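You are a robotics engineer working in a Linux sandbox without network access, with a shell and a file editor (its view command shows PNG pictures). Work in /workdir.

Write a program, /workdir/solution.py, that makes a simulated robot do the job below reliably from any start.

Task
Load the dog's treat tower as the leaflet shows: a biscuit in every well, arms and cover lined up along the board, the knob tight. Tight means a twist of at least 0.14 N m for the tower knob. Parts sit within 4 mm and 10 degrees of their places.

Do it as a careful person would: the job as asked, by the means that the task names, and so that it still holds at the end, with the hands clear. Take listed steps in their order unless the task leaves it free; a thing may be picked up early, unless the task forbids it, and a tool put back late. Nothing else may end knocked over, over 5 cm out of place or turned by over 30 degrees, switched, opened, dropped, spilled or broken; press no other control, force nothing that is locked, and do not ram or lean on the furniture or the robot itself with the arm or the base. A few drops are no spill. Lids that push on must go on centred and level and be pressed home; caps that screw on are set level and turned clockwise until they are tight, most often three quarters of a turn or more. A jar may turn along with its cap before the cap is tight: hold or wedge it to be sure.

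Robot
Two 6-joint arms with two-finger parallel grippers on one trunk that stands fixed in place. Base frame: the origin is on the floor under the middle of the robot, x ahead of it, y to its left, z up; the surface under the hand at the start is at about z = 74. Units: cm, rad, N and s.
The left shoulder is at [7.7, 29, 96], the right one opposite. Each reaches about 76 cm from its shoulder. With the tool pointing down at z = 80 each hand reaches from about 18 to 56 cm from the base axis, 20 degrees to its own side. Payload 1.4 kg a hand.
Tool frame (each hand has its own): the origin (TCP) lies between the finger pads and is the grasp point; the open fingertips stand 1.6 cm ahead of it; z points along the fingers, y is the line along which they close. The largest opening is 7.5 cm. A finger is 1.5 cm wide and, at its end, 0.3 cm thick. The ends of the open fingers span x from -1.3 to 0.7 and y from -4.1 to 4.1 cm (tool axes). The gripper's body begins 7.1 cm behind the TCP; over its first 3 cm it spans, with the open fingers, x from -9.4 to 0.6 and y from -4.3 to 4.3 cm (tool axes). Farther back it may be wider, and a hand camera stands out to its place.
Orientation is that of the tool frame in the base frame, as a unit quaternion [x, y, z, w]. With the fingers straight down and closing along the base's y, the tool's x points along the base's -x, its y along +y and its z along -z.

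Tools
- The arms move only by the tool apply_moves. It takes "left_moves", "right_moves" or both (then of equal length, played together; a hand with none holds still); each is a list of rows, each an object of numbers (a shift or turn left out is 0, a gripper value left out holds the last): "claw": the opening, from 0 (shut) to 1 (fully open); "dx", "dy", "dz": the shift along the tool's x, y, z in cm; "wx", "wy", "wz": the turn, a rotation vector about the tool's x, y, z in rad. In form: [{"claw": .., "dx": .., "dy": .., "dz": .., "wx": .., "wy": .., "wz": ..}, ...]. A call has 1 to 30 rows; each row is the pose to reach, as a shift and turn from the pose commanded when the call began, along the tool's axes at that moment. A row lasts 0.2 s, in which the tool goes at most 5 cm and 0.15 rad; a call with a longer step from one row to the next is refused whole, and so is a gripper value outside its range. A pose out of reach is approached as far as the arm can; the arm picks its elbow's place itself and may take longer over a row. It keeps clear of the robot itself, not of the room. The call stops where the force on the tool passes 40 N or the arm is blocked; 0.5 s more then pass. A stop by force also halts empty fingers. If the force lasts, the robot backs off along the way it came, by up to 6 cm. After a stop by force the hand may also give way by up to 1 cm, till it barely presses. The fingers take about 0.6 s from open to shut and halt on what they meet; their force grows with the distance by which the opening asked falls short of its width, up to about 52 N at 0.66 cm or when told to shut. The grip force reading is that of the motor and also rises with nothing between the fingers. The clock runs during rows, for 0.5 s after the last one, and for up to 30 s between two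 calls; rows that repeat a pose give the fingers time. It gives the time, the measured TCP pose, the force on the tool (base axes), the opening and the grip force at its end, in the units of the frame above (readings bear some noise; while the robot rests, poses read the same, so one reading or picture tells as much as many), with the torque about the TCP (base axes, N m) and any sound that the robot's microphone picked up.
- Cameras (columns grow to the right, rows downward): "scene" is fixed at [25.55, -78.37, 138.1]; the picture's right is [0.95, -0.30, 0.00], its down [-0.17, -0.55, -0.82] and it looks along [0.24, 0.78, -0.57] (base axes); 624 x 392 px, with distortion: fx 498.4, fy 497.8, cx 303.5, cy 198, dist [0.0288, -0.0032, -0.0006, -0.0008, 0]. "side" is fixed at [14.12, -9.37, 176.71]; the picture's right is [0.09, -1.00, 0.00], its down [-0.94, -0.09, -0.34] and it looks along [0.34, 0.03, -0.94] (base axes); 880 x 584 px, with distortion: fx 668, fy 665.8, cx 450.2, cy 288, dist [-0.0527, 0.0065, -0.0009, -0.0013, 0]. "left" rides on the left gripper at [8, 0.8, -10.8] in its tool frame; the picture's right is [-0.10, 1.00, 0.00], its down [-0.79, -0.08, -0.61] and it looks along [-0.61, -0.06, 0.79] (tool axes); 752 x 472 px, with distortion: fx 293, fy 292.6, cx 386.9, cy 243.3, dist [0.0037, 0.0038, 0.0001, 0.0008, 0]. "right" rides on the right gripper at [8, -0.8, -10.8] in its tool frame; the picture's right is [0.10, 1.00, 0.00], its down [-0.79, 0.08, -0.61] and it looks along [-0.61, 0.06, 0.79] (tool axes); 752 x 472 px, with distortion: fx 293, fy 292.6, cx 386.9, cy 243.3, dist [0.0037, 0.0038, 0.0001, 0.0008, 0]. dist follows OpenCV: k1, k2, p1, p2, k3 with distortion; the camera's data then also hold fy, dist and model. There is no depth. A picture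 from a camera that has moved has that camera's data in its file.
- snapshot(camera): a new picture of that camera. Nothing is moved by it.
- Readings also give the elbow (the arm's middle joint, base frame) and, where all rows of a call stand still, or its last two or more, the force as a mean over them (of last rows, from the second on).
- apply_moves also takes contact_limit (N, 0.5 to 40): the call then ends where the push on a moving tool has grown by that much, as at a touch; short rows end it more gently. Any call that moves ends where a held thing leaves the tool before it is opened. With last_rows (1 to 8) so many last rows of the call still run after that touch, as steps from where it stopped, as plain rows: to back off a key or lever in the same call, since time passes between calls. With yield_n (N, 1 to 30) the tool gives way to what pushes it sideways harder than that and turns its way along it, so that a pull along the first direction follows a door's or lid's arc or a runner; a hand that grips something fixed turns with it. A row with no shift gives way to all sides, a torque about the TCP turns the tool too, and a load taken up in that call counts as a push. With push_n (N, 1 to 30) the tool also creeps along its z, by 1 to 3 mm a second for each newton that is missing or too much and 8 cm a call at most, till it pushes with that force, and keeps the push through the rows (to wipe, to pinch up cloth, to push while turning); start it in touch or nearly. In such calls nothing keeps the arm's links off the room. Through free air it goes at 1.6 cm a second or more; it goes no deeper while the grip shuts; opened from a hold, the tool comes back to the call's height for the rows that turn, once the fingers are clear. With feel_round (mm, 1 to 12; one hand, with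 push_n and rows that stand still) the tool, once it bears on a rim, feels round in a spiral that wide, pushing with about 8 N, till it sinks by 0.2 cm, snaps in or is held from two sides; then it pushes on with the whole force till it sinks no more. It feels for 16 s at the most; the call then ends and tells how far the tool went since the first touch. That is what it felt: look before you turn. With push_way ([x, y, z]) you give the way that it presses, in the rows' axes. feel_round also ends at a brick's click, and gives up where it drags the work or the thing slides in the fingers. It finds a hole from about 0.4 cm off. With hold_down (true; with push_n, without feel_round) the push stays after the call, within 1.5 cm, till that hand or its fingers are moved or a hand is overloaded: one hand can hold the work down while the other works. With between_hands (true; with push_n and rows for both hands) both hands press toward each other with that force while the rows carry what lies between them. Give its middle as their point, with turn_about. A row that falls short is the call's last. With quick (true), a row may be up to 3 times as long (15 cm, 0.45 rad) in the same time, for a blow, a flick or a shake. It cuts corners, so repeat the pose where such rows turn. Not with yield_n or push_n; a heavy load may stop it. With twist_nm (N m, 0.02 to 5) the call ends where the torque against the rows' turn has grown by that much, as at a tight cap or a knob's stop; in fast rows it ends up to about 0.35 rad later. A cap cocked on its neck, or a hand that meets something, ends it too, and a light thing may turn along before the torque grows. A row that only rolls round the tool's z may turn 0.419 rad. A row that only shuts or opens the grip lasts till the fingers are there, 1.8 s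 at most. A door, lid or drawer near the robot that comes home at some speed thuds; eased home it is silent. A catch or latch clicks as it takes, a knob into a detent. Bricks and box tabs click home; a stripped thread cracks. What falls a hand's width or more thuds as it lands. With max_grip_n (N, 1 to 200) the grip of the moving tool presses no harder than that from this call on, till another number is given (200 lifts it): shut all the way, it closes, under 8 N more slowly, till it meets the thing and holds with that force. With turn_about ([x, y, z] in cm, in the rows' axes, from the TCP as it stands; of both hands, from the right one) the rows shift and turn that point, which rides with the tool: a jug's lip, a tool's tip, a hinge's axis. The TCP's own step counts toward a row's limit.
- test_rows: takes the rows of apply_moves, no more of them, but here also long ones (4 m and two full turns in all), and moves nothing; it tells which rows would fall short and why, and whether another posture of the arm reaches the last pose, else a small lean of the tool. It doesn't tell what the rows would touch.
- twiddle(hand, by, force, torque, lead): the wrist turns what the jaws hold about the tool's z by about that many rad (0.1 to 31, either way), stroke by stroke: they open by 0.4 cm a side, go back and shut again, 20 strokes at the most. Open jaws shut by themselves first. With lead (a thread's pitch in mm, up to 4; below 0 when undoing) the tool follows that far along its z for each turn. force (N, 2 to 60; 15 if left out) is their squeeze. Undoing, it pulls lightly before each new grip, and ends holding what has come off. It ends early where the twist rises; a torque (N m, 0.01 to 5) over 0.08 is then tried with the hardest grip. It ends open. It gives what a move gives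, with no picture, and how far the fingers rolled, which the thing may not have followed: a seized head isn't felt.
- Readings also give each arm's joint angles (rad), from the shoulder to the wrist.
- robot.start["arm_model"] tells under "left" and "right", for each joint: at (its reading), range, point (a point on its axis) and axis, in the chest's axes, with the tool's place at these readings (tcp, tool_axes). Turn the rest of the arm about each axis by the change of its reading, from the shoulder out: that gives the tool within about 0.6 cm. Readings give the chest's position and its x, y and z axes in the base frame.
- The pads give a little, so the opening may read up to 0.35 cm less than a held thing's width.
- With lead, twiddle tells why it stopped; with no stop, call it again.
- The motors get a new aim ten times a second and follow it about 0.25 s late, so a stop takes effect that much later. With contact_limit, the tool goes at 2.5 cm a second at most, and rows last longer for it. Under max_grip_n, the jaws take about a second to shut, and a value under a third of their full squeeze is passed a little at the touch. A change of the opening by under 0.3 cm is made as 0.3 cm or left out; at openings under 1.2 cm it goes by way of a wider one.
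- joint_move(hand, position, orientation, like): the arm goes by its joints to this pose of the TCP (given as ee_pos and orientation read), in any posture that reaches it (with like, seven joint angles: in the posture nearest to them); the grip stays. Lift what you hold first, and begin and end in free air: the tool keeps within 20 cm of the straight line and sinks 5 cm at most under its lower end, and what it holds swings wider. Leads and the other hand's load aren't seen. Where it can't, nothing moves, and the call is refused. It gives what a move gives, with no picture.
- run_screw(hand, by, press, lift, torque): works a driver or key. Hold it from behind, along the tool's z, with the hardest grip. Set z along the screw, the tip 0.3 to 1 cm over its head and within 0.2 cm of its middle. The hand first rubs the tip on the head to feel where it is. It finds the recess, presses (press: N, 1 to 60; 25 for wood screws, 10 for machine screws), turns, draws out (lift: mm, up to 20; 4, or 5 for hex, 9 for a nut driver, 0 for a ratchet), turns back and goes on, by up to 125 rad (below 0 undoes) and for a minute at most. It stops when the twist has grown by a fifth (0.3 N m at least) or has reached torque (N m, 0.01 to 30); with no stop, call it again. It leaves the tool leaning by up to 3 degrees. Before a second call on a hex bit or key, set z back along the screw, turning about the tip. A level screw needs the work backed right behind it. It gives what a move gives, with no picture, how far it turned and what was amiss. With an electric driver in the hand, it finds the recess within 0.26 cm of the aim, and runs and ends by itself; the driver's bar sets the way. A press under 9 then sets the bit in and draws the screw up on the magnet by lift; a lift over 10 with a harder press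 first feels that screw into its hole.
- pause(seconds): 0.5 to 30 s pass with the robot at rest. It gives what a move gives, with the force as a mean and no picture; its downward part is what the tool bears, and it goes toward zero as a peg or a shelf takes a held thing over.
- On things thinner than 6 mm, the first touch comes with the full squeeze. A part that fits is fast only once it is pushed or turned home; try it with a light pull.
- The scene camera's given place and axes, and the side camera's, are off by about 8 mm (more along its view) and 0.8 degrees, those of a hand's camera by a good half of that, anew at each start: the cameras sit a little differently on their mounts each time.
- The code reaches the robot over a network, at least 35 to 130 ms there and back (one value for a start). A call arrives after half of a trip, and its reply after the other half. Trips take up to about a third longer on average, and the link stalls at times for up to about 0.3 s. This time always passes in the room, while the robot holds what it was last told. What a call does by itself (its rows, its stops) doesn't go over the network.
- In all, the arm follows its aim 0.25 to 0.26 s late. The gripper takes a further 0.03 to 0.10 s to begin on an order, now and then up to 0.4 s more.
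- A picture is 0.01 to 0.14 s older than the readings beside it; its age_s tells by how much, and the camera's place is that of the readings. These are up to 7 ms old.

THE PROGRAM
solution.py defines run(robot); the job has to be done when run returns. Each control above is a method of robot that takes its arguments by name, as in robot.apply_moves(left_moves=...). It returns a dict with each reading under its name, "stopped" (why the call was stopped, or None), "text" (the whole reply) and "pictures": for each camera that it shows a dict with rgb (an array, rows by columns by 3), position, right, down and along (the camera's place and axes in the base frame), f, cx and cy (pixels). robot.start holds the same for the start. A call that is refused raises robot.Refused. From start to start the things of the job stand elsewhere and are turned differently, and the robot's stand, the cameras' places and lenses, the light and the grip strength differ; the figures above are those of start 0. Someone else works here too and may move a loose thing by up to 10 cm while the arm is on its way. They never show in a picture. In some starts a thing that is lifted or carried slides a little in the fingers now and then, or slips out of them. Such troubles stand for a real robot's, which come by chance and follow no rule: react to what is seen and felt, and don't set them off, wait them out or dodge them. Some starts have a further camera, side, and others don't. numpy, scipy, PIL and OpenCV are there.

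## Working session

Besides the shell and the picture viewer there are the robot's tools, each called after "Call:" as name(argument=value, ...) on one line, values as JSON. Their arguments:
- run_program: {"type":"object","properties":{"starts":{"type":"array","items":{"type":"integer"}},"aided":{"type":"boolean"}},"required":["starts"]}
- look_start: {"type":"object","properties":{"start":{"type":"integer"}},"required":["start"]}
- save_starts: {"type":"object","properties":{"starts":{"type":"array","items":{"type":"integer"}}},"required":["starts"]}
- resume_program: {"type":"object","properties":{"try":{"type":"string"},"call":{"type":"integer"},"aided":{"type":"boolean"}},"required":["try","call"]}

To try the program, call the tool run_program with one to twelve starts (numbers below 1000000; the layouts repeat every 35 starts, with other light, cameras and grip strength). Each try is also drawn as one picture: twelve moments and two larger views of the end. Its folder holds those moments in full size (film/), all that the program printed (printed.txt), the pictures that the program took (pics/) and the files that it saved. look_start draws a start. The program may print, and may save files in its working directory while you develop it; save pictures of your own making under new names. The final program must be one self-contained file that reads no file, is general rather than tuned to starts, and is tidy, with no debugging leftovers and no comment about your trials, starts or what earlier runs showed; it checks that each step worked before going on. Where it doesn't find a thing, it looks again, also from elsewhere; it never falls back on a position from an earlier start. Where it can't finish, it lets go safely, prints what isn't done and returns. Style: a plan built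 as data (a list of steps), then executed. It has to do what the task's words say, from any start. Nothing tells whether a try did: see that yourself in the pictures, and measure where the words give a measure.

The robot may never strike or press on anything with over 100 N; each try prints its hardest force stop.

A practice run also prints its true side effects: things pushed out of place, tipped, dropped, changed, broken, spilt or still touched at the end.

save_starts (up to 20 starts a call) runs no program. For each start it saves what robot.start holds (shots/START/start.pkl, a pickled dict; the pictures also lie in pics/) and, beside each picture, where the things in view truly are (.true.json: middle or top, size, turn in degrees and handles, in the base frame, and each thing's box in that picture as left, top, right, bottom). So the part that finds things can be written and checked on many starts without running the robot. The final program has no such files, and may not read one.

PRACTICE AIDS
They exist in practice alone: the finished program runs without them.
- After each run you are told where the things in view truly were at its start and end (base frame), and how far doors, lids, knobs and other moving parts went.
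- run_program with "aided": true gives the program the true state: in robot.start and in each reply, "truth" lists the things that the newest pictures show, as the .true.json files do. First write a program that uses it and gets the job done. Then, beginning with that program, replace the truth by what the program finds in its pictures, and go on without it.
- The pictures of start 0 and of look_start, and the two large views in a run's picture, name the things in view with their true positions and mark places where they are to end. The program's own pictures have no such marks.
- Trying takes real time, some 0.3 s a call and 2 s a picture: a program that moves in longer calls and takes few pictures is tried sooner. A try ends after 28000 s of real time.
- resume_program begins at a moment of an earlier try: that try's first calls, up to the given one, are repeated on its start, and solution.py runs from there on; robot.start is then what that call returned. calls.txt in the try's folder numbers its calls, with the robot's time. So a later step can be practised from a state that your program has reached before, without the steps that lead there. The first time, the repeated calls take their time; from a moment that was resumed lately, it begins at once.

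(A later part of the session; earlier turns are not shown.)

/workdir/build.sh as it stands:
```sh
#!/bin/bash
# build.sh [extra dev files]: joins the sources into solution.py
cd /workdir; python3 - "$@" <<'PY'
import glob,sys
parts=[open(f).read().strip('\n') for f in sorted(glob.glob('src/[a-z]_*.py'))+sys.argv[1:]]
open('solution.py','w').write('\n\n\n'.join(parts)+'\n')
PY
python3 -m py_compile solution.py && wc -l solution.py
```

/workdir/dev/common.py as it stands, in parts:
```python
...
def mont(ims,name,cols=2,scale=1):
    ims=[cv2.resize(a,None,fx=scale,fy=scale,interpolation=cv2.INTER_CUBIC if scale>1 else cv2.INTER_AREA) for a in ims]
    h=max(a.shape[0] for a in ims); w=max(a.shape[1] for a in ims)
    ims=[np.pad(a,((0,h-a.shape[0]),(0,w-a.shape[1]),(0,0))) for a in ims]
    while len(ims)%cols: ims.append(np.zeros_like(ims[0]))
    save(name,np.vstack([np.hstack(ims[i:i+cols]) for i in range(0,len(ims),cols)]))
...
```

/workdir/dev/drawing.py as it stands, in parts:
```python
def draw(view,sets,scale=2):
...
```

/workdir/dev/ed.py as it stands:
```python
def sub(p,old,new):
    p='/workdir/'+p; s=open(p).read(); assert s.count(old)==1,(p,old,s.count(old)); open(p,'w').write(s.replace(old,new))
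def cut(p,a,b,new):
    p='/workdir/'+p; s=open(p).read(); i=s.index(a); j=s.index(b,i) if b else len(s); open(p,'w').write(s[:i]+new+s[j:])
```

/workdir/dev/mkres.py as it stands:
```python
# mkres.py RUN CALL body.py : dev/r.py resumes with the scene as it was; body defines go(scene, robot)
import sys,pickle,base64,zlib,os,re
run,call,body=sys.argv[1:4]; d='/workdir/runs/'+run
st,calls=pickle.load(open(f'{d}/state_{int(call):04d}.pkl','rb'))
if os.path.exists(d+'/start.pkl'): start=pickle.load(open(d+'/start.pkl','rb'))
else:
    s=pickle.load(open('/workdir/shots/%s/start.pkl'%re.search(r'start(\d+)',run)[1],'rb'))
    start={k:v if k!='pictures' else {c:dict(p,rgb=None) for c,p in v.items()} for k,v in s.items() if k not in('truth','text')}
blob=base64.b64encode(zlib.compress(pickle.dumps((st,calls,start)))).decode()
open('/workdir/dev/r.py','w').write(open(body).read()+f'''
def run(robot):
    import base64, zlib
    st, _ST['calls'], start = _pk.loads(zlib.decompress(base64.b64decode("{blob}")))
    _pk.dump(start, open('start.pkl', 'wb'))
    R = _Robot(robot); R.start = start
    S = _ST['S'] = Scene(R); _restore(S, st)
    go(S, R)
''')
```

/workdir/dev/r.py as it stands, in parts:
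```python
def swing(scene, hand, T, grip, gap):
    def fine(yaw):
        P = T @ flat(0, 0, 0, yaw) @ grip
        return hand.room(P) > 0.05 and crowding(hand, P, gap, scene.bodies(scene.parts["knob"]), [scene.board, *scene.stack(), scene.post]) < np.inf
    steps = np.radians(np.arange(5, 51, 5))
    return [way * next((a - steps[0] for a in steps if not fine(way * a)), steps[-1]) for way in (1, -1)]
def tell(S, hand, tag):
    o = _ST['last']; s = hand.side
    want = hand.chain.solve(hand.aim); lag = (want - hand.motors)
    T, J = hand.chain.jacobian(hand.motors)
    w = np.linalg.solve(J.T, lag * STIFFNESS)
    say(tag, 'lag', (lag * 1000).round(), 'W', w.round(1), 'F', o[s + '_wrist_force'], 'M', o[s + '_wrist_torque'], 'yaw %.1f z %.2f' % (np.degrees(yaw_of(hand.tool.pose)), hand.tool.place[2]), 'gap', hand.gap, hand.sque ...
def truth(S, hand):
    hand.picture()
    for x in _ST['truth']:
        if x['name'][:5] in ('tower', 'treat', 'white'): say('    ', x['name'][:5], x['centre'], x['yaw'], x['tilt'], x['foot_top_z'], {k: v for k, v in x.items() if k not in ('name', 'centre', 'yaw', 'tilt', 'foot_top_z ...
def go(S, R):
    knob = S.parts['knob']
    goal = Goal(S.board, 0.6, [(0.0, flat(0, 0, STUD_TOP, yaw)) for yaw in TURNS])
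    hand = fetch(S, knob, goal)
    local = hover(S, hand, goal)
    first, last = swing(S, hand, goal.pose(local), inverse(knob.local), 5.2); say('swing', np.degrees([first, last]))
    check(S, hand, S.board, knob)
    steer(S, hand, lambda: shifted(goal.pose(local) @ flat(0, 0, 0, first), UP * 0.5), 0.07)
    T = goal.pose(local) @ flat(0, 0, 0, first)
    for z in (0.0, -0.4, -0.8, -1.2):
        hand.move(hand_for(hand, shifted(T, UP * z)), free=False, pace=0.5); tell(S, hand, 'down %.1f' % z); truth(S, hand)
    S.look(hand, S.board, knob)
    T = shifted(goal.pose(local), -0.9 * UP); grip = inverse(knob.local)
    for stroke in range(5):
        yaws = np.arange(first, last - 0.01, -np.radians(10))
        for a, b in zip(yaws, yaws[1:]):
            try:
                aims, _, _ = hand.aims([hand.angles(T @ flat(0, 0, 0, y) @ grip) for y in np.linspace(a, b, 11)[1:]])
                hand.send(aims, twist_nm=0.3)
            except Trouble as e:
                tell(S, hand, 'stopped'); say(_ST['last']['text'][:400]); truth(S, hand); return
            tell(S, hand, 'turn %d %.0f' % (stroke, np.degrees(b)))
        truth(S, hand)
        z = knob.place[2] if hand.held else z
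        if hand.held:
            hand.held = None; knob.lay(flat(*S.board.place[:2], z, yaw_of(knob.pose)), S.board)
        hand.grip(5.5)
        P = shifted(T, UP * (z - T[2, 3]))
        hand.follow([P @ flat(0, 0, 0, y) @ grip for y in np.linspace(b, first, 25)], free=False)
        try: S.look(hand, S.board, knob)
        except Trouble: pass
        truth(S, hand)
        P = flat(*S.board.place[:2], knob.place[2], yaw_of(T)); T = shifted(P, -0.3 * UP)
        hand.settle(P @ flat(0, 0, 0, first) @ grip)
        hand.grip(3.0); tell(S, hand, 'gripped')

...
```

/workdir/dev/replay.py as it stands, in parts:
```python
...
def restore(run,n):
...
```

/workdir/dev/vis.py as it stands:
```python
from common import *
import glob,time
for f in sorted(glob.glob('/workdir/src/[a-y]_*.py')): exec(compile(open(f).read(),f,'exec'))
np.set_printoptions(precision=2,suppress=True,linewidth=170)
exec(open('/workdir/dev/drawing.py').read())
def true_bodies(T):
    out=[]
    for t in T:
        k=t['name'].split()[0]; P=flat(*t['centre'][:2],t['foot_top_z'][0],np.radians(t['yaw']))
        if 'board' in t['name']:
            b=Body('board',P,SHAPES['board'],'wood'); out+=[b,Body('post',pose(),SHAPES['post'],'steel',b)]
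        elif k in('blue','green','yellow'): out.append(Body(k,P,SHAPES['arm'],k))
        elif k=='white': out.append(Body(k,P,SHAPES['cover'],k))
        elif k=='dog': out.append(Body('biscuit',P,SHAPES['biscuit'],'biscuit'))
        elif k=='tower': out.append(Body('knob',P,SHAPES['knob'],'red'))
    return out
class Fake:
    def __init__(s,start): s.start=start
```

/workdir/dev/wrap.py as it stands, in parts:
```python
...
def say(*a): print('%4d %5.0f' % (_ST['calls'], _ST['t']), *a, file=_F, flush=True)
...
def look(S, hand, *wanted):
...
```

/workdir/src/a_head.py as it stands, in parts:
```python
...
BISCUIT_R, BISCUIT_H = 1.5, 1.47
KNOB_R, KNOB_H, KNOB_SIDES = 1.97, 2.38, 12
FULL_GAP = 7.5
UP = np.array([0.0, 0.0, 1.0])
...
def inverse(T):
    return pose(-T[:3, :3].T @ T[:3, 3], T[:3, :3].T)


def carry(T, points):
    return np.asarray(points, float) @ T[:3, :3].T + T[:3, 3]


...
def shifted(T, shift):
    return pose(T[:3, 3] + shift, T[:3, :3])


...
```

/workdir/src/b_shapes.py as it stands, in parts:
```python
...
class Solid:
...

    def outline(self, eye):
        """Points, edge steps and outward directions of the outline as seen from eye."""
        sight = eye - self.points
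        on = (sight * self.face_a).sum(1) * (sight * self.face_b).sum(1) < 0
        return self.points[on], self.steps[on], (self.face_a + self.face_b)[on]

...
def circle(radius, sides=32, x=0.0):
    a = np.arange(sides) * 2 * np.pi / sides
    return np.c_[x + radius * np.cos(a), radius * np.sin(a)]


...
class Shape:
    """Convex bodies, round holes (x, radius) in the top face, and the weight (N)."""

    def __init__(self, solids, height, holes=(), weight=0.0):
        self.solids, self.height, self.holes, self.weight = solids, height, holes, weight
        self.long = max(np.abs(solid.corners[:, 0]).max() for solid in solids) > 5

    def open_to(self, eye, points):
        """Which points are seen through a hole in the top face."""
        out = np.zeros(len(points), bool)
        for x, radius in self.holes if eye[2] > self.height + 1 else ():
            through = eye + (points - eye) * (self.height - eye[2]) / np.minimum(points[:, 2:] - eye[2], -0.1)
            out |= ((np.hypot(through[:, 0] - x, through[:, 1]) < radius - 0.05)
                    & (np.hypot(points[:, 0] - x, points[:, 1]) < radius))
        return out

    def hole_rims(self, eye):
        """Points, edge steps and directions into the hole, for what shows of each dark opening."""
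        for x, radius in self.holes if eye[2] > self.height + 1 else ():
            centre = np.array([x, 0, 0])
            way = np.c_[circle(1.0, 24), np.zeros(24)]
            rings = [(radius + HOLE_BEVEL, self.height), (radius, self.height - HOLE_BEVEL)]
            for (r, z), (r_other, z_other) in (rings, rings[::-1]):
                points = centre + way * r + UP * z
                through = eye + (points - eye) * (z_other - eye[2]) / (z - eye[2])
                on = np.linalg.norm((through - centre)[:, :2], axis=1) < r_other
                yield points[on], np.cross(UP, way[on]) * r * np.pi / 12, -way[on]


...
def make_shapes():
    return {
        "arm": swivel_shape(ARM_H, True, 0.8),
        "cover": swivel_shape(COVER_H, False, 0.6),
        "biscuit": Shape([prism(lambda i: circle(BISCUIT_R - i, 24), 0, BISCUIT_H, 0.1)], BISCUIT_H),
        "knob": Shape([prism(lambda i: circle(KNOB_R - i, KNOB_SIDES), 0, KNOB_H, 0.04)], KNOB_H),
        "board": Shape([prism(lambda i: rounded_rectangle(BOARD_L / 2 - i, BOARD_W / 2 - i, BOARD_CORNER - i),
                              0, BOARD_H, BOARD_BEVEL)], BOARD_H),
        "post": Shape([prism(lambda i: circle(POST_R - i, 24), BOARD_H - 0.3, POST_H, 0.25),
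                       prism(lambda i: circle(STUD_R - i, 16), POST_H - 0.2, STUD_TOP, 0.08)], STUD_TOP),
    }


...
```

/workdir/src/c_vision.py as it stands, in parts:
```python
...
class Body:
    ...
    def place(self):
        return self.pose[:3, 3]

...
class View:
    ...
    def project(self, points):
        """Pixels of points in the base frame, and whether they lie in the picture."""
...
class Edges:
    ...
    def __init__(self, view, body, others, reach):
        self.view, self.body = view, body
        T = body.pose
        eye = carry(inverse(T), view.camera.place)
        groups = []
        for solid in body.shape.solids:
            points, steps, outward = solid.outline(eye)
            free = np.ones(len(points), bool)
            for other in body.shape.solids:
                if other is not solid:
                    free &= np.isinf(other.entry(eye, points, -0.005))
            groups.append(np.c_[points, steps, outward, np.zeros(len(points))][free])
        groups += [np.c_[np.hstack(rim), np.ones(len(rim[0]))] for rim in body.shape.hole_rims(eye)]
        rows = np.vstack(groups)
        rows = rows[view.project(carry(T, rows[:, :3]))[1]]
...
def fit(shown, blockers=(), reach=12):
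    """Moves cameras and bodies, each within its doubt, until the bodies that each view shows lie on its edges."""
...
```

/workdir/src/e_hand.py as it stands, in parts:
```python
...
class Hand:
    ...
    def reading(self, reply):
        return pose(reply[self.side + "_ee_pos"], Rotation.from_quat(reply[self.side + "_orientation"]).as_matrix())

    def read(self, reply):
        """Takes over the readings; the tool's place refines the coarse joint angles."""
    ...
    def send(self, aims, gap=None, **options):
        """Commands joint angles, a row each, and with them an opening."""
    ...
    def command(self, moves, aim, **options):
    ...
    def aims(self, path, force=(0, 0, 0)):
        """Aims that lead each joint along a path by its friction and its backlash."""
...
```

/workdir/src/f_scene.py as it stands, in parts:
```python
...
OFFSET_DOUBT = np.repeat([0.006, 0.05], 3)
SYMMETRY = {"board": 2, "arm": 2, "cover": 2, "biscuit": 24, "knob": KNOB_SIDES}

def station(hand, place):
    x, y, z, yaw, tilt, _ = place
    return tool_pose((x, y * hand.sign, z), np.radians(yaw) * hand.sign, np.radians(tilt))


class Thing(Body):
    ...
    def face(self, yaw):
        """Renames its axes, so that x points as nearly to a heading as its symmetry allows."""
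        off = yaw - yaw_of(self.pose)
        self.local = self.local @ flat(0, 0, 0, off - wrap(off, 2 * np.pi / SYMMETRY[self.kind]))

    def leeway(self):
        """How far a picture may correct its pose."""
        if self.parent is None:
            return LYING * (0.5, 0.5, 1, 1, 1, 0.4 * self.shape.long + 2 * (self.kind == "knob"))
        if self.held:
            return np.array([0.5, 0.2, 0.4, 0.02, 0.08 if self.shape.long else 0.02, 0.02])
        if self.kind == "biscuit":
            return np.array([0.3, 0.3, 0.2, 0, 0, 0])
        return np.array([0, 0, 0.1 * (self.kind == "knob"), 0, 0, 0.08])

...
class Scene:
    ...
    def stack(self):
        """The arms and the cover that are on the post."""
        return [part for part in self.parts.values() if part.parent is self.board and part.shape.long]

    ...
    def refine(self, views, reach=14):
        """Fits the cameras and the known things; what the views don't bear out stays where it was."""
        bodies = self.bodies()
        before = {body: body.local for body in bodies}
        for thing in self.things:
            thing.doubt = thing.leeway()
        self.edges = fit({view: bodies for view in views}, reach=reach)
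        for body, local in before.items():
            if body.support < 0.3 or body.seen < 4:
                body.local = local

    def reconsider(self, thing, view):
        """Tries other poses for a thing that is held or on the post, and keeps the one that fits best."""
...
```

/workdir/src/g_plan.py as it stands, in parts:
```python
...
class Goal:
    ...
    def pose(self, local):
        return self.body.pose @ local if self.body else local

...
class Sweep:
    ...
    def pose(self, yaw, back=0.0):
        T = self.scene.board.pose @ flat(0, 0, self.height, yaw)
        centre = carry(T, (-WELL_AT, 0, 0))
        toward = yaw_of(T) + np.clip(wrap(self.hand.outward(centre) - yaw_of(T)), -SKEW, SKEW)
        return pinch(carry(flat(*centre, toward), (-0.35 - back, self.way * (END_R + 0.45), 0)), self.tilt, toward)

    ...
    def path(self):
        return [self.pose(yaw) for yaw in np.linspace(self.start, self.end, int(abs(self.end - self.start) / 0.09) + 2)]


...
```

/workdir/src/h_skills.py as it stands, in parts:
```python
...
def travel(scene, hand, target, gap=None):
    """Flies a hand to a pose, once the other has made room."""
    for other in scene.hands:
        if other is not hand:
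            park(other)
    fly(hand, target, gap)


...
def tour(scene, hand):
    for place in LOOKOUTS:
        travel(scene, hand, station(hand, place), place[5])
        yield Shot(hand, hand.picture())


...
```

```bash
cd /workdir/dev && python3 - <<'E'
s=open('k1.py').read()
s=s.replace("np.arange(5, 51, 5)","np.arange(5, 91, 5)")
s=s.replace("say('swing', np.degrees([first, last]))","say('swing', np.degrees([first, last])); mid = (first + last) / 2; first = min(first, mid + 0.7); last = max(last, mid - 0.7)")
s=s.replace("for stroke in range(5):","for stroke in range(12):")
s=s.replace("-np.radians(10))","-np.radians(4))").replace("np.linspace(a, b, 11)[1:]","np.linspace(a, b, 3)[1:]")
s=s.replace("hand.send(aims, twist_nm=0.3)","hand.send(aims + aims[-1:])")
s=s.replace("""            tell(S, hand, 'turn %d %.0f' % (stroke, np.degrees(b)))
""","""            w = tell(S, hand, 'turn %d %.0f' % (stroke, np.degrees(b)))
            if _ST['last'][hand.side + '_wrist_torque'][2] > 0.55 or w[5] < -70: truth(S, hand); return
""")
s=s.replace("hand.gap, hand.squeeze)\n","hand.gap, hand.squeeze)\n    return w\n")
s=s.replace("in ('tower', 'treat', 'white')","in ('tower', 'treat', 'white') and 'leaf' not in x['name']")
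s=s.replace("tell(S, hand, 'down %.1f' % z); truth(S, hand)","tell(S, hand, 'down %.1f' % z)")
open('k1.py','w').write(s)
E
python3 mkres.py 026_start4 422 k1.py && ../build.sh dev/wrap.py dev/r.py
```

```text
1765 solution.py
```

Call:
resume_program(try="026_start4", call=422, aided=true)

```text
start 4: the program crashed; ended at 753 s after 29 calls; force stops 0; side effects: dt knob is still touched; picture: runs/028_start4/film.png
truly, at the start (base frame, cm): treat tower board middle [55.4, -1.2, 80.4], turned -89.0 degrees; blue swivel arm middle [56.9, -22.4, 75.2], turned -10.0 degrees; dog biscuit middle [32.4, 7.3, 74.7], turned 15.0 degrees; dog biscuit middle [35.7, 0.0, 74.7], turned -93.0 degrees; yellow swivel arm middle [48.8, 36.0, 75.2], turned -18.0 degrees; dog biscuit middle [38.7, 25.3, 74.7], turned 174.0 degrees; dog biscuit middle [29.8, 13.1, 74.7], turned 17.0 degrees; green swivel arm middle [54.7, -37.0, 75.2], turned 153.0 degrees; dog biscuit middle [39.6, -17.5, 74.7], turned 169.0 degrees; dog biscuit middle [30.5, -0.4, 74.7], turned -12.0 degrees; white swivel cover middle [54.3, 22.9, 74.7], turned 6.0 degrees; tower knob middle [40.9, -6.7, 75.2], turned -24.0 degrees
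truly, at the end (base frame, cm): treat tower board middle [55.3, -1.3, 80.4], turned -89.0 degrees; blue swivel arm middle [55.3, -1.4, 78.4], turned 91.0 degrees; yellow swivel arm middle [55.3, -1.4, 80.8], turned -88.0 degrees; green swivel arm middle [55.3, -1.4, 83.2], turned -89.0 degrees; white swivel cover middle [55.3, -1.3, 85.1], turned -88.0 degrees; tower knob middle [55.3, -1.3, 87.8], turned -15.0 degrees; treat tower leaflet middle [81.1, 10.8, 87.3], turned -93.0 degrees; scrap tray middle [48.0, -52.2, 75.1], turned -90.0 degrees; thumb nut middle [48.5, -70.0, 86.0], turned -90.0 degrees; stove fan head middle [46.7, -70.0, 83.0], turned -90.0 degrees
Traceback (most recent call last):
  File "solution.py", line 1765, in run
    go(S, R)
    ~~^^^^^^
  File "solution.py", line 1733, in go
    S.look(hand, S.board, knob)
    ~~~~~~^^^^^^^^^^^^^^^^^^^^^
  File "solution.py", line 1644, in look
    try: _look(S, hand, *wanted)
         ~~~~~^^^^^^^^^^^^^^^^^^
  File "solution.py", line 1063, in look
    raise Trouble(f"the {thing.name} isn't where it was")
<run_path>.Trouble: the board isn't where it was
```

```bash
cd /workdir && cut -c1-170 runs/028_start4/log.txt | sed 's/  */ /g' | awk 'NR>6' | cut -d' ' -f4- | head -120
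```

```text
look 4 l d[-0. 0. 0.1 0. -0.5 0. ] board 0.48/24 knob 0.54/27 est[ 0.14 0.1 14.8 ] true[ 0.11 0.3 14.8 ] yaw -78.3/80 tilt 1.5/2 0.9s
look 5 l d[-0. -0. -0. 0.2 0.1 -0. ] board 0.33/25 knob 0.53/28 est[-0.17 -0.05 14.6 ] true[-0.09 0.3 14.6 ] yaw -83.7/75 tilt 0.1/1 0.5s
look 6 l d[ 0. -0. 0. 0. 0. -0.] board 0.34/25 knob 0.48/28 est[-0.08 -0.02 14.57] true[ 0.01 0.4 14.6 ] yaw -83.9/75 tilt 0.3/1 0.5s
down 0.0 lag [ 1. -4. -9. -6. 0. 0.] W [ 3. -2.9 2. 53.3 89.6 37.7] F [-0.2, 1.0, -0.2] M [0.0, 0.0, -0.01] yaw -173.2 z 89.28 gap 3.92 50.3
down -0.4 lag [ 1. -2. -13. 21. 2. 14.] W [ 5.8 -6.2 3.7 117.6 210. 103.8] F [1.3, 0.1, -0.7] M [0.15, 0.06, 0.0] yaw -173.1 z 89.08 gap 3.92 49.6
down -0.8 lag [ 1. -0. -3. 9. 1. 13.] W [ 1.4 -2. 1. 33.1 62.1 40.9] F [-0.2, -1.0, 0.7] M [0.18, 0.03, 0.03] yaw -173.0 z 89.04 gap 3.92 50.0
down -1.2 lag [ 0. 2. 8. -3. -0. 13.] W [ -3.3 2.7 -1.8 -61. -93.8 -28.1] F [-0.7, -1.7, 3.9] M [0.07, 0.14, -0.05] yaw -173.0 z 89.01 gap 3.92 49.8
TROUBLE the board isn't where it was
look 7 l d[ 0. 0. 0.1 0.2 -0.4 -0. ] board 0.35/25 knob 0.57/28 est[ 0.01 -0.4 13.81] true[ 0. 0. 13.8] yaw -82.6/74 tilt 0.7/0 0.5s
```

```bash
cd /workdir/dev && python3 replay.py 028_start4 3 4 6 7 && head -8 ../runs/028_start4/log.txt | cut -c1-170
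```

```text
3 board 0.86/42 knob 0.58/28
4 board 0.43/24 knob 0.54/27
6 the board isn't where it was
6 board 0.33/25 knob 0.46/28
7 board 0.35/25 knob 0.72/28
 422     0  take knob left tilt 45 [40.96 -7.09 74.  ]
 424   710  look 1 l d[-0.1  0.  -0.3  0.6 -0.5  0. ] knob 0.79/42 0.2s
 426   713  look 2 l d[ 0.  -0.  -0.   0.1 -0.1 -0. ] knob 0.50/39 0.3s
 435   725   gap 3.92 50.3
 436   731 swing [ 90. -15.]
 437   731  look 3 l d[ 0.   0.  -0.3  0.4  0.7  0. ] board 0.90/42 knob 0.59/28 est[-0.07 -0.11 16.43] true[ 0.2 -0.  16.5] yaw 20.0/1 tilt 1.2/0 0.2s
 440   738  look 4 l d[-0.   0.   0.1  0.  -0.5  0. ] board 0.48/24 knob 0.54/27 est[ 0.14  0.1  14.8 ] true[ 0.11  0.3  14.8 ] yaw -78.3/80 tilt 1.5/2 0.9s
 443   741  look 5 l d[-0.  -0.  -0.   0.2  0.1 -0. ] board 0.33/25 knob 0.53/28 est[-0.17 -0.05 14.6 ] true[-0.09  0.3  14.6 ] yaw -83.7/75 tilt 0.1/1 0.5s
```

View /workdir/dev/a.png

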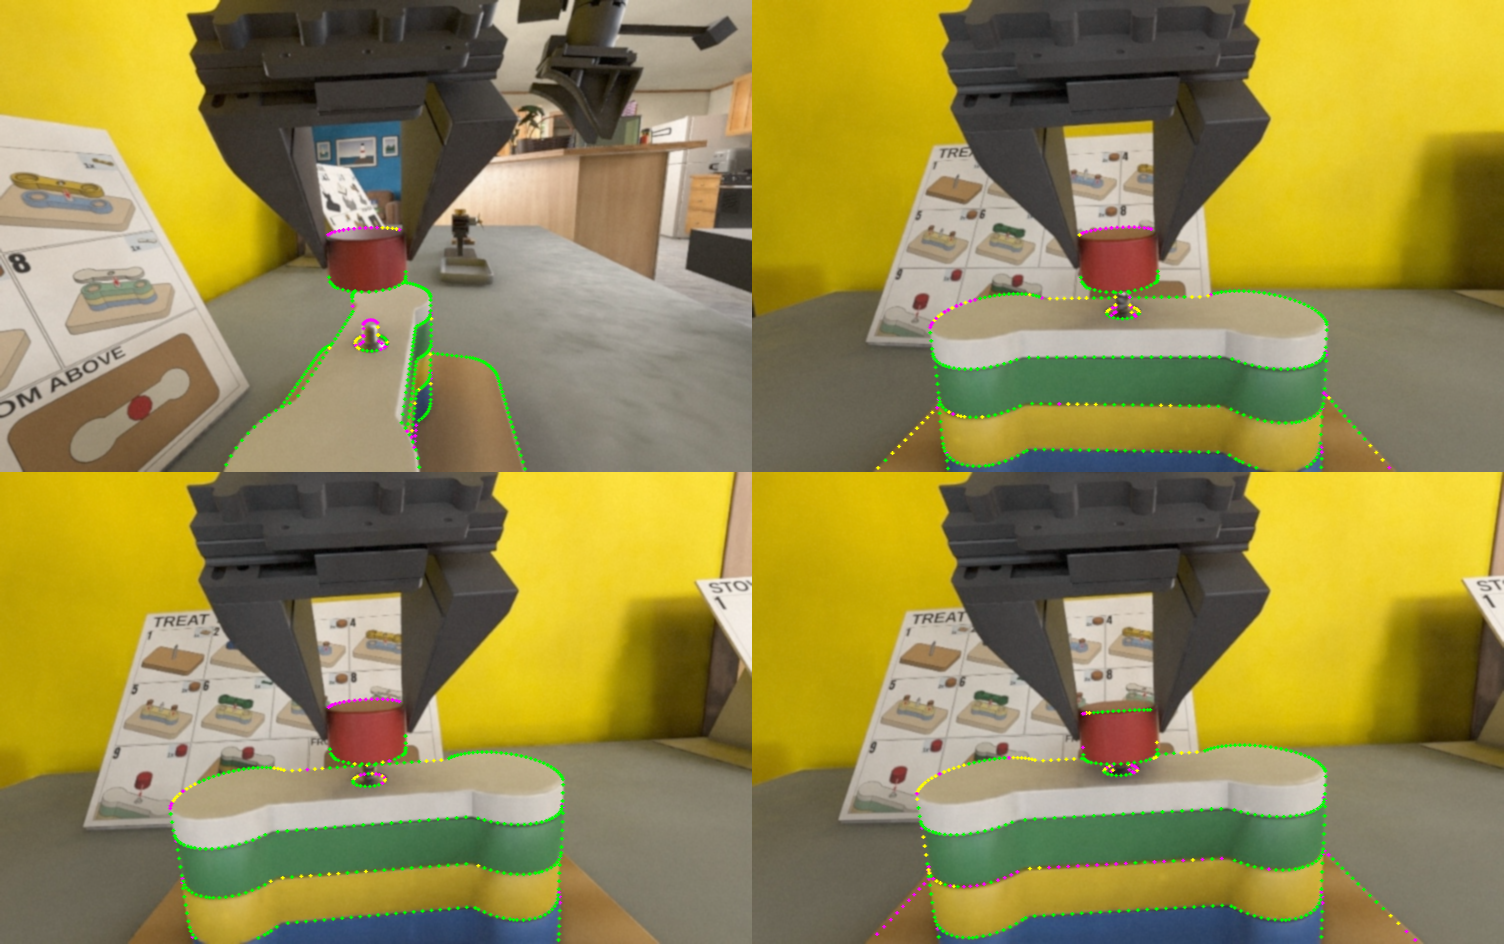

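```bash
cd /workdir/dev && python3 - <<'E'
from ed import *
sub('src/f_scene.py','''        self.edges = fit({view: bodies for view in views}, reach=reach)
''','''        self.edges = fit({view: bodies for view in views}, reach=reach)
        tower = [self.board, *self.stack()]
        seen = sum(part.seen for part in tower)
        self.board.support = max(self.board.support, sum(part.support * part.seen for part in tower) / (seen + 1e-9))
        self.board.seen = seen
''')
sub('src/h_skills.py','travel(scene, hand, station(hand, place), place[5])','travel(scene, hand, station(hand, place), None if hand.held else place[5])')
E
python3 mkres.py 026_start4 422 k1.py && ../build.sh dev/wrap.py dev/r.py
```

```text
1769 solution.py
```

Call:
resume_program(try="026_start4", call=422, aided=true)

```text
start 4: the program crashed; ended at 756 s after 34 calls; force stops 0; side effects: dt knob is still touched; picture: runs/029_start4/film.png
truly, at the start (base frame, cm): treat tower board middle [55.4, -1.2, 80.4], turned -89.0 degrees; blue swivel arm middle [56.9, -22.4, 75.2], turned -10.0 degrees; dog biscuit middle [32.4, 7.3, 74.7], turned 15.0 degrees; dog biscuit middle [35.7, 0.0, 74.7], turned -93.0 degrees; yellow swivel arm middle [48.8, 36.0, 75.2], turned -18.0 degrees; dog biscuit middle [38.7, 25.3, 74.7], turned 174.0 degrees; dog biscuit middle [29.8, 13.1, 74.7], turned 17.0 degrees; green swivel arm middle [54.7, -37.0, 75.2], turned 153.0 degrees; dog biscuit middle [39.6, -17.5, 74.7], turned 169.0 degrees; dog biscuit middle [30.5, -0.4, 74.7], turned -12.0 degrees; white swivel cover middle [54.3, 22.9, 74.7], turned 6.0 degrees; tower knob middle [40.9, -6.7, 75.2], turned -24.0 degrees
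truly, at the end (base frame, cm): treat tower board middle [55.4, -1.3, 80.4], turned -89.0 degrees; blue swivel arm middle [55.4, -1.3, 78.4], turned 92.0 degrees; yellow swivel arm middle [55.4, -1.2, 80.8], turned -88.0 degrees; green swivel arm middle [55.4, -1.3, 83.2], turned -88.0 degrees; white swivel cover middle [55.4, -1.3, 85.1], turned -88.0 degrees; tower knob middle [54.2, -1.3, 88.9], turned -12.0 degrees; treat tower leaflet middle [81.1, 10.8, 87.3], turned -93.0 degrees; scrap tray middle [48.0, -52.2, 75.1], turned -90.0 degrees; thumb nut middle [48.5, -70.0, 86.0], turned -90.0 degrees; stove fan head middle [46.7, -70.0, 83.0], turned -90.0 degrees
Traceback (most recent call last):
  File "solution.py", line 1769, in run
    go(S, R)
    ~~^^^^^^
  File "solution.py", line 1733, in go
    steer(S, hand, lambda: shifted(goal.pose(local) @ flat(0, 0, 0, first), UP * 0.5), 0.07)
    ~~~~~^^^^^^^^^^^^^^^^^^^^^^^^^^^^^^^^^^^^^^^^^^^^^^^^^^^^^^^^^^^^^^^^^^^^^^^^^^^^^^^^^^^
  File "solution.py", line 1435, in steer
    raise Trouble(f"the {hand.held.name} doesn't come to rest over its place")
<run_path>.Trouble: the knob doesn't come to rest over its place
```

```bash
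cd /workdir && ls runs | tail -1; cut -c1-170 runs/029_start4/log.txt | sed 's/  */ /g' | awk 'NR>5' | cut -d' ' -f4- | sed 's/W \[.* \([-0-9.]*\) *\] F/W\1 F/' | head -130
```

```text
029_start4
look 3 l d[ 0. 0. -0.3 0.3 0.7 -0. ] board 0.85/170 knob 0.55/27 est[-0.09 -0. 16.68] true[ 0.2 0.1 16.8] yaw 19.0/1 tilt 0.9/0 0.2s
look 4 l d[-0. 0. 0. 0.3 -0.4 0. ] board 0.72/280 knob 0.53/28 est[ 0.08 -0.09 14.55] true[ 0.11 0.3 14.6 ] yaw -83.4/78 tilt 1.1/1 0.3s
look 5 l d[-0. -0. 0. 0. -0.1 0.1] board 0.73/281 knob 0.48/27 est[-0.07 -0.23 14.38] true[ 0.01 0.4 14.5 ] yaw -83.5/77 tilt 0.5/1 0.3s
look 6 l d[-0. 0. -0. 0.1 -0. 0. ] board 0.75/281 knob 0.46/30 est[ 0.03 -0.2 14.51] true[ 0.11 0.6 14.7 ] yaw -83.9/76 tilt 1.1/0 0.2s
look 7 l d[ 0. -0. 0. -0.1 -0.1 -0. ] board 0.73/280 knob 0.48/29 est[-0. -0.4 14.47] true[ 0.01 0.8 14.8 ] yaw -83.5/77 tilt 1.8/1 0.3s
look 8 l d[-0. 0. -0. 0.1 0. 0. ] board 0.75/290 knob 0.55/32 est[ 0.12 -0.43 14.38] true[ 0.02 1.2 14.9 ] yaw -83.2/77 tilt 3.9/1 0.2s
TROUBLE the knob doesn't come to rest over its place
```

```bash
cd /workdir/dev && cat drawing.py && cat > t32.py <<'E'
from replay import *
ims=[]
for a in sys.argv[1:]:
    run,n=a.split(':'); S,hand,wanted,tr=restore(run,int(n)); k=S.parts['knob']; before=k.local
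    try: S.look(hand,*wanted)
    except Trouble: pass
    print(n,'local',before[:3,3],'->',k.local[:3,3],[x for x in tr if x['name'].startswith('tower')][0]['size'])
    v=S.edges[0].view; c=v.project(carry(k.pose,[(0,0,1.2)]))[0][0].astype(int)
    im=draw(v,S.edges,4)[(c[1]-60)*4:(c[1]+60)*4,(c[0]-62)*4:(c[0]+62)*4]; ims.append(im[::-1,::-1])
mont(ims,'a.png',3,1)
E
python3 t32.py 029_start4:1 029_start4:2 029_start4:3 029_start4:4 029_start4:6 029_start4:8
```

```text
def draw(view,sets,scale=2):
    im=cv2.resize((view.rgb.clip(0,1)**0.8*255).astype(np.uint8),None,fx=scale,fy=scale,interpolation=cv2.INTER_CUBIC)
    for e in sets:
        if e.view is not view: continue
        w,m,wt=e.misses(2.0); u=view.project(w)[0]
        for p,q in zip(u,wt/e.weight):
            cv2.circle(im,tuple(((p+.5)*scale*8-4).astype(int)),10,(0,255,0) if q>0.4 else (255,255,0) if q>0.15 else (255,0,255),-1,cv2.LINE_AA,3)
    return im
1 local [40.96 -7.09 74.  ] -> [41.22 -7.05 74.  ] [3.9, 3.9, 2.4]
2 local [41.17 -7.03 74.  ] -> [41.   -7.13 74.  ] [3.9, 3.9, 2.4]
3 local [0.99 0.   2.32] -> [ 0.94 -0.01  2.44] [3.9, 3.9, 2.4]
4 local [ 0.95 -0.01  2.43] -> [ 0.92 -0.01  2.49] [3.9, 3.9, 2.4]
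6 local [ 0.78 -0.05  2.82] -> [ 0.64 -0.08  3.17] [3.9, 3.9, 2.4]
8 local [ 0.56 -0.    3.39] -> [0.43 0.06 3.77] [3.9, 3.9, 2.4]
```

View /workdir/dev/a.png

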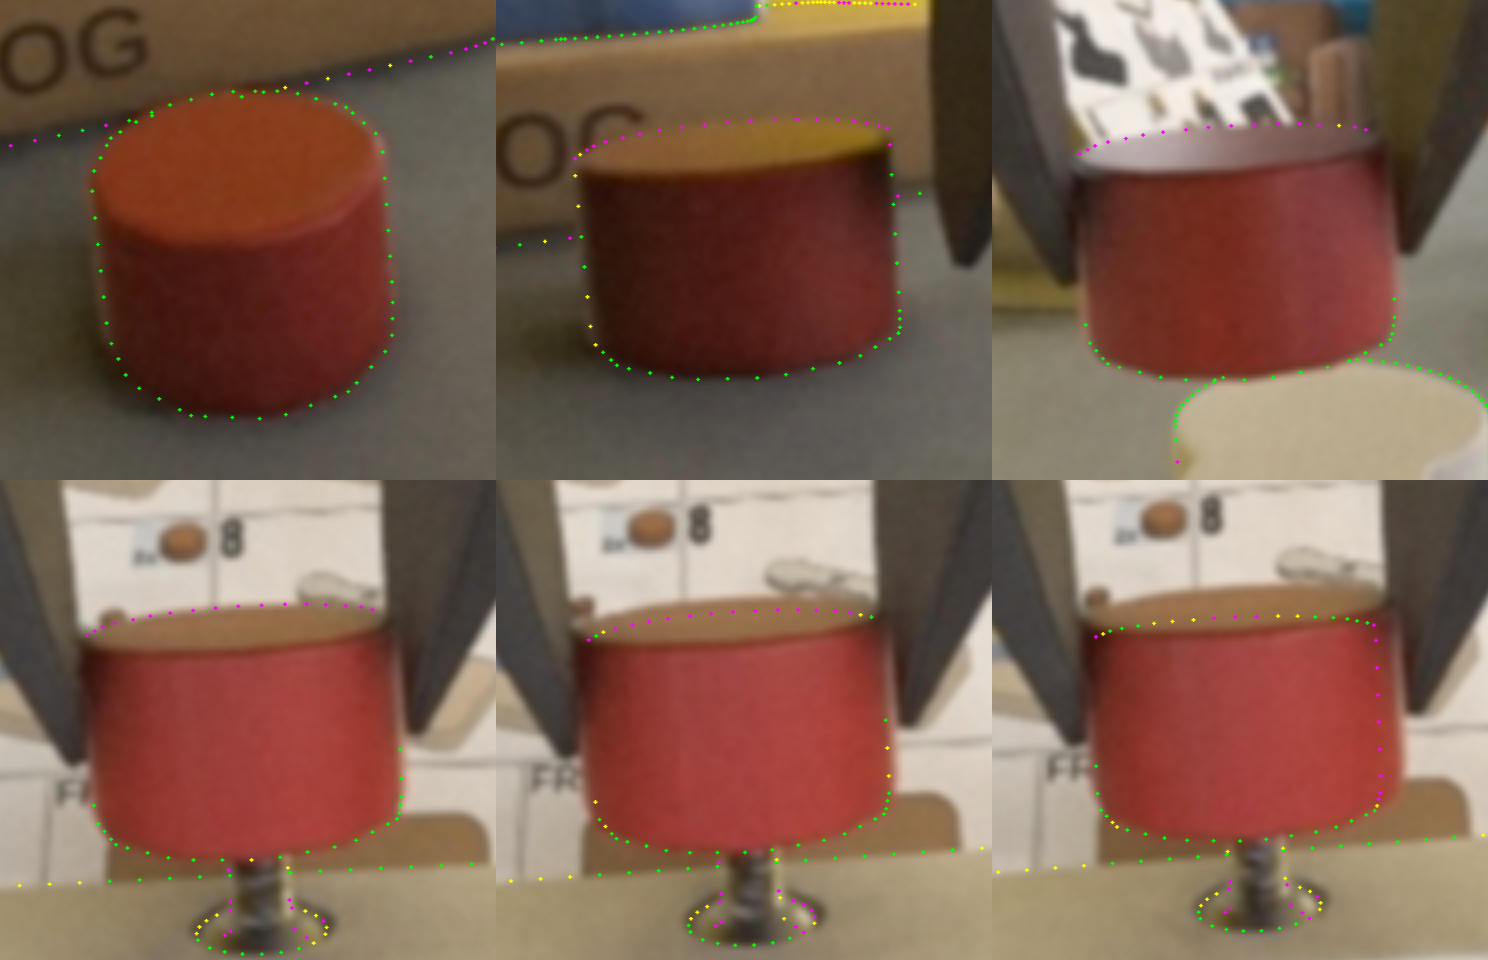

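```bash
cd /workdir/dev && python3 - <<'E'
from ed import *
sub('src/b_shapes.py','''    def outline(self, eye):
        """Points, edge steps and outward directions of the outline as seen from eye."""
        sight = eye - self.points
        on = (sight * self.face_a).sum(1) * (sight * self.face_b).sum(1) < 0
''','''    def outline(self, eye, gloss):
        """Points, edge steps and outward directions of the outline as seen from eye, without a top that mirrors."""
        sight = eye - self.points
        sight /= np.linalg.norm(sight, axis=1)[:, None]
        one, two = ((sight * face).sum(1) > gloss * (face[:, 2] > 0.99) for face in (self.face_a, self.face_b))
        on = one != two
''')
sub('src/b_shapes.py','''    """Convex bodies, round holes (x, radius) in the top face, and the weight (N)."""

    def __init__(self, solids, height, holes=(), weight=0.0):
        self.solids, self.height, self.holes, self.weight = solids, height, holes, weight
''','''    """Convex bodies, round holes (x, radius) in the top, the weight (N), and the slope below which the top mirrors."""

    def __init__(self, solids, height, holes=(), weight=0.0, gloss=0.0):
        self.solids, self.height, self.holes, self.weight, self.gloss = solids, height, holes, weight, gloss
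''')
sub('src/b_shapes.py','circle(KNOB_R - i, KNOB_SIDES), 0, KNOB_H, 0.04)], KNOB_H)','circle(KNOB_R - i, 24), 0, KNOB_H, 0.04)], KNOB_H, gloss=0.33)')
sub('src/c_vision.py','solid.outline(eye)','solid.outline(eye, body.shape.gloss)')
sub('src/a_head.py','KNOB_R, KNOB_H, KNOB_SIDES = 1.97, 2.38, 12','KNOB_R, KNOB_H = 1.96, 2.38')
sub('src/f_scene.py','"knob": KNOB_SIDES}','"knob": 24}')
sub('src/f_scene.py','0.4 * self.shape.long + 2 * (self.kind == "knob"))','0.4 * self.shape.long)')
E
cat > t33.py <<'E'
from replay import *
# in-hand pose of the knob from successive looks, against the truth
for run in sys.argv[1:]:
    local=None
    for n in range(3,12):
        if not os.path.exists(f'/workdir/runs/{run}/looks/{n:03d}.pkl'): break
        S,hand,wanted,tr=restore(run,n); k=S.parts['knob']
        if local is not None and k.held: k.local=local
        try: S.look(hand,*wanted)
        except Trouble as e: print(e)
        local=k.local
        b=[x for x in tr if 'board' in x['name']][0]; x=[x for x in tr if x['name'].startswith('tower')][0]
        est=carry(k.pose,(0,0,1.19))-S.board.place; t=np.array(x['centre'])-(*b['centre'][:2],74)
        print(run,n,k.local[:3,3],'%.2f'%k.support,'est',est,'err',est-t)
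E
python3 t33.py 027_start4 028_start4 029_start4
```

```text
027_start4 3 [ 1.03 -0.05  2.25] 0.81 est [-0.04  0.02 16.89] err [ 0.06 -0.28 -0.11]
027_start4 4 [1.   0.01 2.29] 0.90 est [ 0.06  0.03 14.52] err [ 0.26 -0.17  0.02]
027_start4 5 [1.03 0.   2.22] 0.86 est [ 0.12 -0.06 13.88] err [ 0.12 -0.06  0.08]
028_start4 3 [0.87 0.03 2.5 ] 0.89 est [ 0.13 -0.06 16.44] err [ 0.13 -0.26 -0.06]
028_start4 4 [0.91 0.04 2.4 ] 0.91 est [-0.15  0.12 14.83] err [0.15 0.02 0.03]
028_start4 5 [0.87 0.04 2.46] 0.86 est [-0.09 -0.15 14.67] err [ 0.21 -0.05  0.07]
028_start4 6 [0.86 0.03 2.46] 0.81 est [-0.11 -0.04 14.63] err [ 0.29 -0.04  0.03]
028_start4 7 [0.94 0.05 2.37] 0.82 est [ 0.13  0.02 13.92] err [0.13 0.02 0.12]
029_start4 3 [ 0.92 -0.01  2.45] 0.88 est [ 0.03 -0.12 16.68] err [ 0.13 -0.32 -0.12]
029_start4 4 [ 0.93 -0.    2.43] 0.86 est [-0.06  0.08 14.61] err [ 0.24 -0.02  0.01]
029_start4 5 [0.95 0.01 2.39] 0.88 est [-0.22 -0.06 14.56] err [ 0.18 -0.06  0.06]
029_start4 6 [0.94 0.01 2.39] 0.89 est [-0.44  0.03 14.78] err [ 0.16 -0.07  0.08]
029_start4 7 [ 0.92 -0.01  2.42] 0.89 est [-0.57 -0.09 14.87] err [ 0.23 -0.09  0.07]
029_start4 8 [0.94 0.   2.38] 0.92 est [-0.98 -0.03 14.99] err [ 0.22 -0.03  0.09]
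```

```bash
cd /workdir/dev && for v in "1.93, 2.38" "1.96, 2.34" "1.93, 2.34"; do sed -i "s/^KNOB_R, KNOB_H = .*/KNOB_R, KNOB_H = $v/" ../src/a_head.py; echo $v; python3 t33.py 027_start4 028_start4 029_start4 | sed 's/.*err//' | tr '\n' ' '; echo; done
```

```text
1.93, 2.38
 [ 0.05 -0.21 -0.1 ]  [ 0.21 -0.16  0.03]  [ 0.06 -0.03  0.09]  [ 0.11 -0.19 -0.04]  [0.09 0.01 0.04]  [ 0.14 -0.06  0.07]  [ 0.21 -0.05  0.04]  [ 0.12 -0.02  0.11]  [ 0.1  -0.26 -0.11]  [ 0.16 -0.03  0.03]  [ 0.08 -0.07  0.08]  [ 0.07 -0.08  0.1 ]  [ 0.15 -0.1   0.09]  [ 0.15 -0.05  0.11] 
1.96, 2.34
 [ 0.04 -0.12 -0.05]  [ 0.1  -0.07  0.1 ]  [0.   0.02 0.14]  [ 0.09 -0.08  0.02]  [-0.01  0.01  0.09]  [ 0.05 -0.04  0.13]  [ 0.12 -0.05  0.1 ]  [-0.03  0.02  0.18]  [ 0.1  -0.1  -0.04]  [ 0.03 -0.01  0.1 ]  [ 0.   -0.06  0.13]  [ 0.03 -0.08  0.14]  [ 0.   -0.07  0.16]  [ 0.04 -0.03  0.17] 
1.93, 2.34
 [ 0.02 -0.06 -0.04]  [ 0.07 -0.05  0.1 ]  [-0.07  0.07  0.15]  [ 0.07 -0.04  0.02]  [-0.08  0.    0.1 ]  [-0.03 -0.05  0.14]  [ 0.04 -0.05  0.11]  [-0.07  0.03  0.19]  [ 0.07 -0.11 -0.05]  [ 0.05 -0.03  0.08]  [-0.04 -0.07  0.13]  [-0.04 -0.08  0.14]  [ 0.   -0.1   0.14]  [-0.01 -0.04  0.17] 
```

```bash
cd /workdir/dev && sed -i "s/^KNOB_R, KNOB_H = .*/KNOB_R, KNOB_H = 1.95, 2.35/" ../src/a_head.py && python3 mkres.py 026_start4 422 k1.py && ../build.sh dev/wrap.py dev/r.py
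```

```text
1771 solution.py
```

Call:
resume_program(try="026_start4", call=422, aided=true)

```text
start 4: the program ran to its end; ended at 744 s after 23 calls; force stops 0; side effects: dt knob is still touched; picture: runs/030_start4/film.png
truly, at the start (base frame, cm): treat tower board middle [55.4, -1.2, 80.4], turned -89.0 degrees; blue swivel arm middle [56.9, -22.4, 75.2], turned -10.0 degrees; dog biscuit middle [32.4, 7.3, 74.7], turned 15.0 degrees; dog biscuit middle [35.7, 0.0, 74.7], turned -93.0 degrees; yellow swivel arm middle [48.8, 36.0, 75.2], turned -18.0 degrees; dog biscuit middle [38.7, 25.3, 74.7], turned 174.0 degrees; dog biscuit middle [29.8, 13.1, 74.7], turned 17.0 degrees; green swivel arm middle [54.7, -37.0, 75.2], turned 153.0 degrees; dog biscuit middle [39.6, -17.5, 74.7], turned 169.0 degrees; dog biscuit middle [30.5, -0.4, 74.7], turned -12.0 degrees; white swivel cover middle [54.3, 22.9, 74.7], turned 6.0 degrees; tower knob middle [40.9, -6.7, 75.2], turned -24.0 degrees
truly, at the end (base frame, cm): treat tower board middle [55.4, -1.3, 80.4], turned -89.0 degrees; blue swivel arm middle [55.4, -1.3, 78.4], turned 92.0 degrees; yellow swivel arm middle [55.4, -1.2, 80.8], turned -88.0 degrees; green swivel arm middle [55.4, -1.3, 83.2], turned -88.0 degrees; white swivel cover middle [55.4, -1.3, 85.1], turned -88.0 degrees; tower knob middle [55.7, -1.6, 88.1], turned -13.0 degrees; treat tower leaflet middle [81.1, 10.8, 87.3], turned -93.0 degrees; scrap tray middle [48.0, -52.2, 75.1], turned -90.0 degrees; thumb nut middle [48.5, -70.0, 86.0], turned -90.0 degrees; stove fan head middle [46.7, -70.0, 83.0], turned -90.0 degrees
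```

```bash
cd /workdir && ls runs | tail -1; cut -c1-170 runs/030_start4/log.txt | sed 's/  */ /g' | awk 'NR>4' | cut -d' ' -f4- | sed 's/W \[.* \([-0-9.]*\) *\] F/W\1 F/; s/gap.*//' | head -140
```

```text
030_start4
swing [ 90. -20.]
look 3 l d[ 0. 0. -0.3 0.4 0.7 0. ] board 0.83/174 knob 0.90/30 est[ 0.06 0.04 16.55] true[ 0.2 0.2 16.6] yaw 20.2/8 tilt 1.3/0 0.2s
look 4 l d[-0. 0. 0.1 0.2 -0.4 0.1] board 0.74/280 knob 0.94/30 est[ 0.04 0.13 14.76] true[ 0.1 0.2 14.7] yaw -81.8/84 tilt 1.1/1 0.2s
look 5 l d[-0. -0. 0. 0.2 -0.1 0. ] board 0.75/274 knob 0.89/30 est[-0.1 0.05 14.7 ] true[-0.1 0.1 14.6] yaw -85.9/79 tilt 1.0/1 0.3s
down 0.0 lag [-1. -5. -5. 6. 6. 1.] W22.3 F [1.1, -0.9, 0.0] M [0.02, 0.02, -0.09] yaw -174.8 z 89.38 
down -0.4 lag [-2. -2. -6. 24. -3. 1.] W50.5 F [-0.5, 1.1, 1.3] M [0.01, 0.04, -0.04] yaw -174.0 z 89.34 
down -0.8 lag [-1. 1. 4. 12. -8. 1.] W-18.5 F [-0.3, -1.0, 2.8] M [0.0, 0.07, 0.02] yaw -174.0 z 89.31 
down -1.2 lag [-1. 4. 9. 17. -8. 1.] W-33.4 F [1.0, -0.8, 3.1] M [0.04, 0.07, -0.02] yaw -173.4 z 89.31 
look 6 l d[ 0. -0. 0.1 0. -0.3 0. ] board 0.72/265 knob 0.89/30 est[-0.48 -0.7 14.23] true[-0.51 -0.69 14.1 ] yaw -84.4/81 tilt 2.8/3 0.2s
turn 0 71 lag [ -8. -23. 21. -12. -22. -15.] W-211.9 F [3.6, -3.5, 2.4] M [0.04, 0.02, 0.01] yaw -178.3 z 89.52 
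treat [55.4, -1.3, 80.4] -89.0 0 [74.0, 86.9] 
white [55.4, -1.3, 85.1] -88.0 0 [84.4, 85.8] 
tower [55.7, -1.6, 88.1] -13.0 2 [86.8, 89.4] {}
```

```bash
cd /workdir/dev && python3 - <<'E'
s=open('k1.py').read()
a=s.index("    for z in (0.0, -0.4"); b=s.index("    S.look(hand, S.board, knob)\n    T = shifted")
s=s[:a]+'''    way = (inverse(hand.aim)[:3, :3] @ -UP).tolist()
    o = R.apply_moves(**{hand.side + '_moves': [{}] * 10}, push_n=5, push_way=way, feel_round=8)
    say([l for l in o['text'].split('\\n') if not l.startswith(('left_', 'right_', 'chest'))]); hand.read(o); hand.aim = hand.reading(o); tell(S, hand, 'felt'); truth(S, hand)
    hand.command([{}] * 3, hand.aim); tell(S, hand, 'still')
'''+s[b:]
s=s.replace("T = shifted(goal.pose(local), -0.9 * UP)","T = shifted(goal.pose(local), -0.3 * UP)")
s=s.replace("np.linspace(a, b, 3)[1:]])","np.linspace(a, b, 3)[1:]], (0, 0, -2))")
s=s.replace("w[5] < -70","w[5] < -400").replace("T = shifted(P, -0.3 * UP)","T = P")
open('k2.py','w').write(s)
E
python3 mkres.py 026_start4 422 k2.py && ../build.sh dev/wrap.py dev/r.py
```

```text
1773 solution.py
```

Call:
resume_program(try="026_start4", call=422, aided=true)

```text
start 4: the program ran to its end; ended at 772 s after 36 calls; force stops 0; side effects: dt knob is still touched; picture: runs/031_start4/film.png
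truly, at the start (base frame, cm): treat tower board middle [55.4, -1.2, 80.4], turned -89.0 degrees; blue swivel arm middle [56.9, -22.4, 75.2], turned -10.0 degrees; dog biscuit middle [32.4, 7.3, 74.7], turned 15.0 degrees; dog biscuit middle [35.7, 0.0, 74.7], turned -93.0 degrees; yellow swivel arm middle [48.8, 36.0, 75.2], turned -18.0 degrees; dog biscuit middle [38.7, 25.3, 74.7], turned 174.0 degrees; dog biscuit middle [29.8, 13.1, 74.7], turned 17.0 degrees; green swivel arm middle [54.7, -37.0, 75.2], turned 153.0 degrees; dog biscuit middle [39.6, -17.5, 74.7], turned 169.0 degrees; dog biscuit middle [30.5, -0.4, 74.7], turned -12.0 degrees; white swivel cover middle [54.3, 22.9, 74.7], turned 6.0 degrees; tower knob middle [40.9, -6.7, 75.2], turned -24.0 degrees
truly, at the end (base frame, cm): treat tower board middle [55.3, -1.2, 80.4], turned -88.0 degrees; blue swivel arm middle [55.4, -1.3, 78.4], turned 92.0 degrees; yellow swivel arm middle [55.4, -1.2, 80.8], turned -88.0 degrees; green swivel arm middle [55.3, -1.3, 83.2], turned -88.0 degrees; white swivel cover middle [55.3, -1.2, 85.1], turned -88.0 degrees; tower knob middle [55.3, -1.2, 87.8], turned -66.0 degrees; treat tower leaflet middle [81.1, 10.8, 87.3], turned -93.0 degrees; scrap tray middle [48.0, -52.2, 75.1], turned -90.0 degrees; thumb nut middle [48.5, -70.0, 86.0], turned -90.0 degrees; stove fan head middle [46.7, -70.0, 83.0], turned -90.0 degrees; new module middle [48.5, -70.0, 80.5], turned -90.0 degrees
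```

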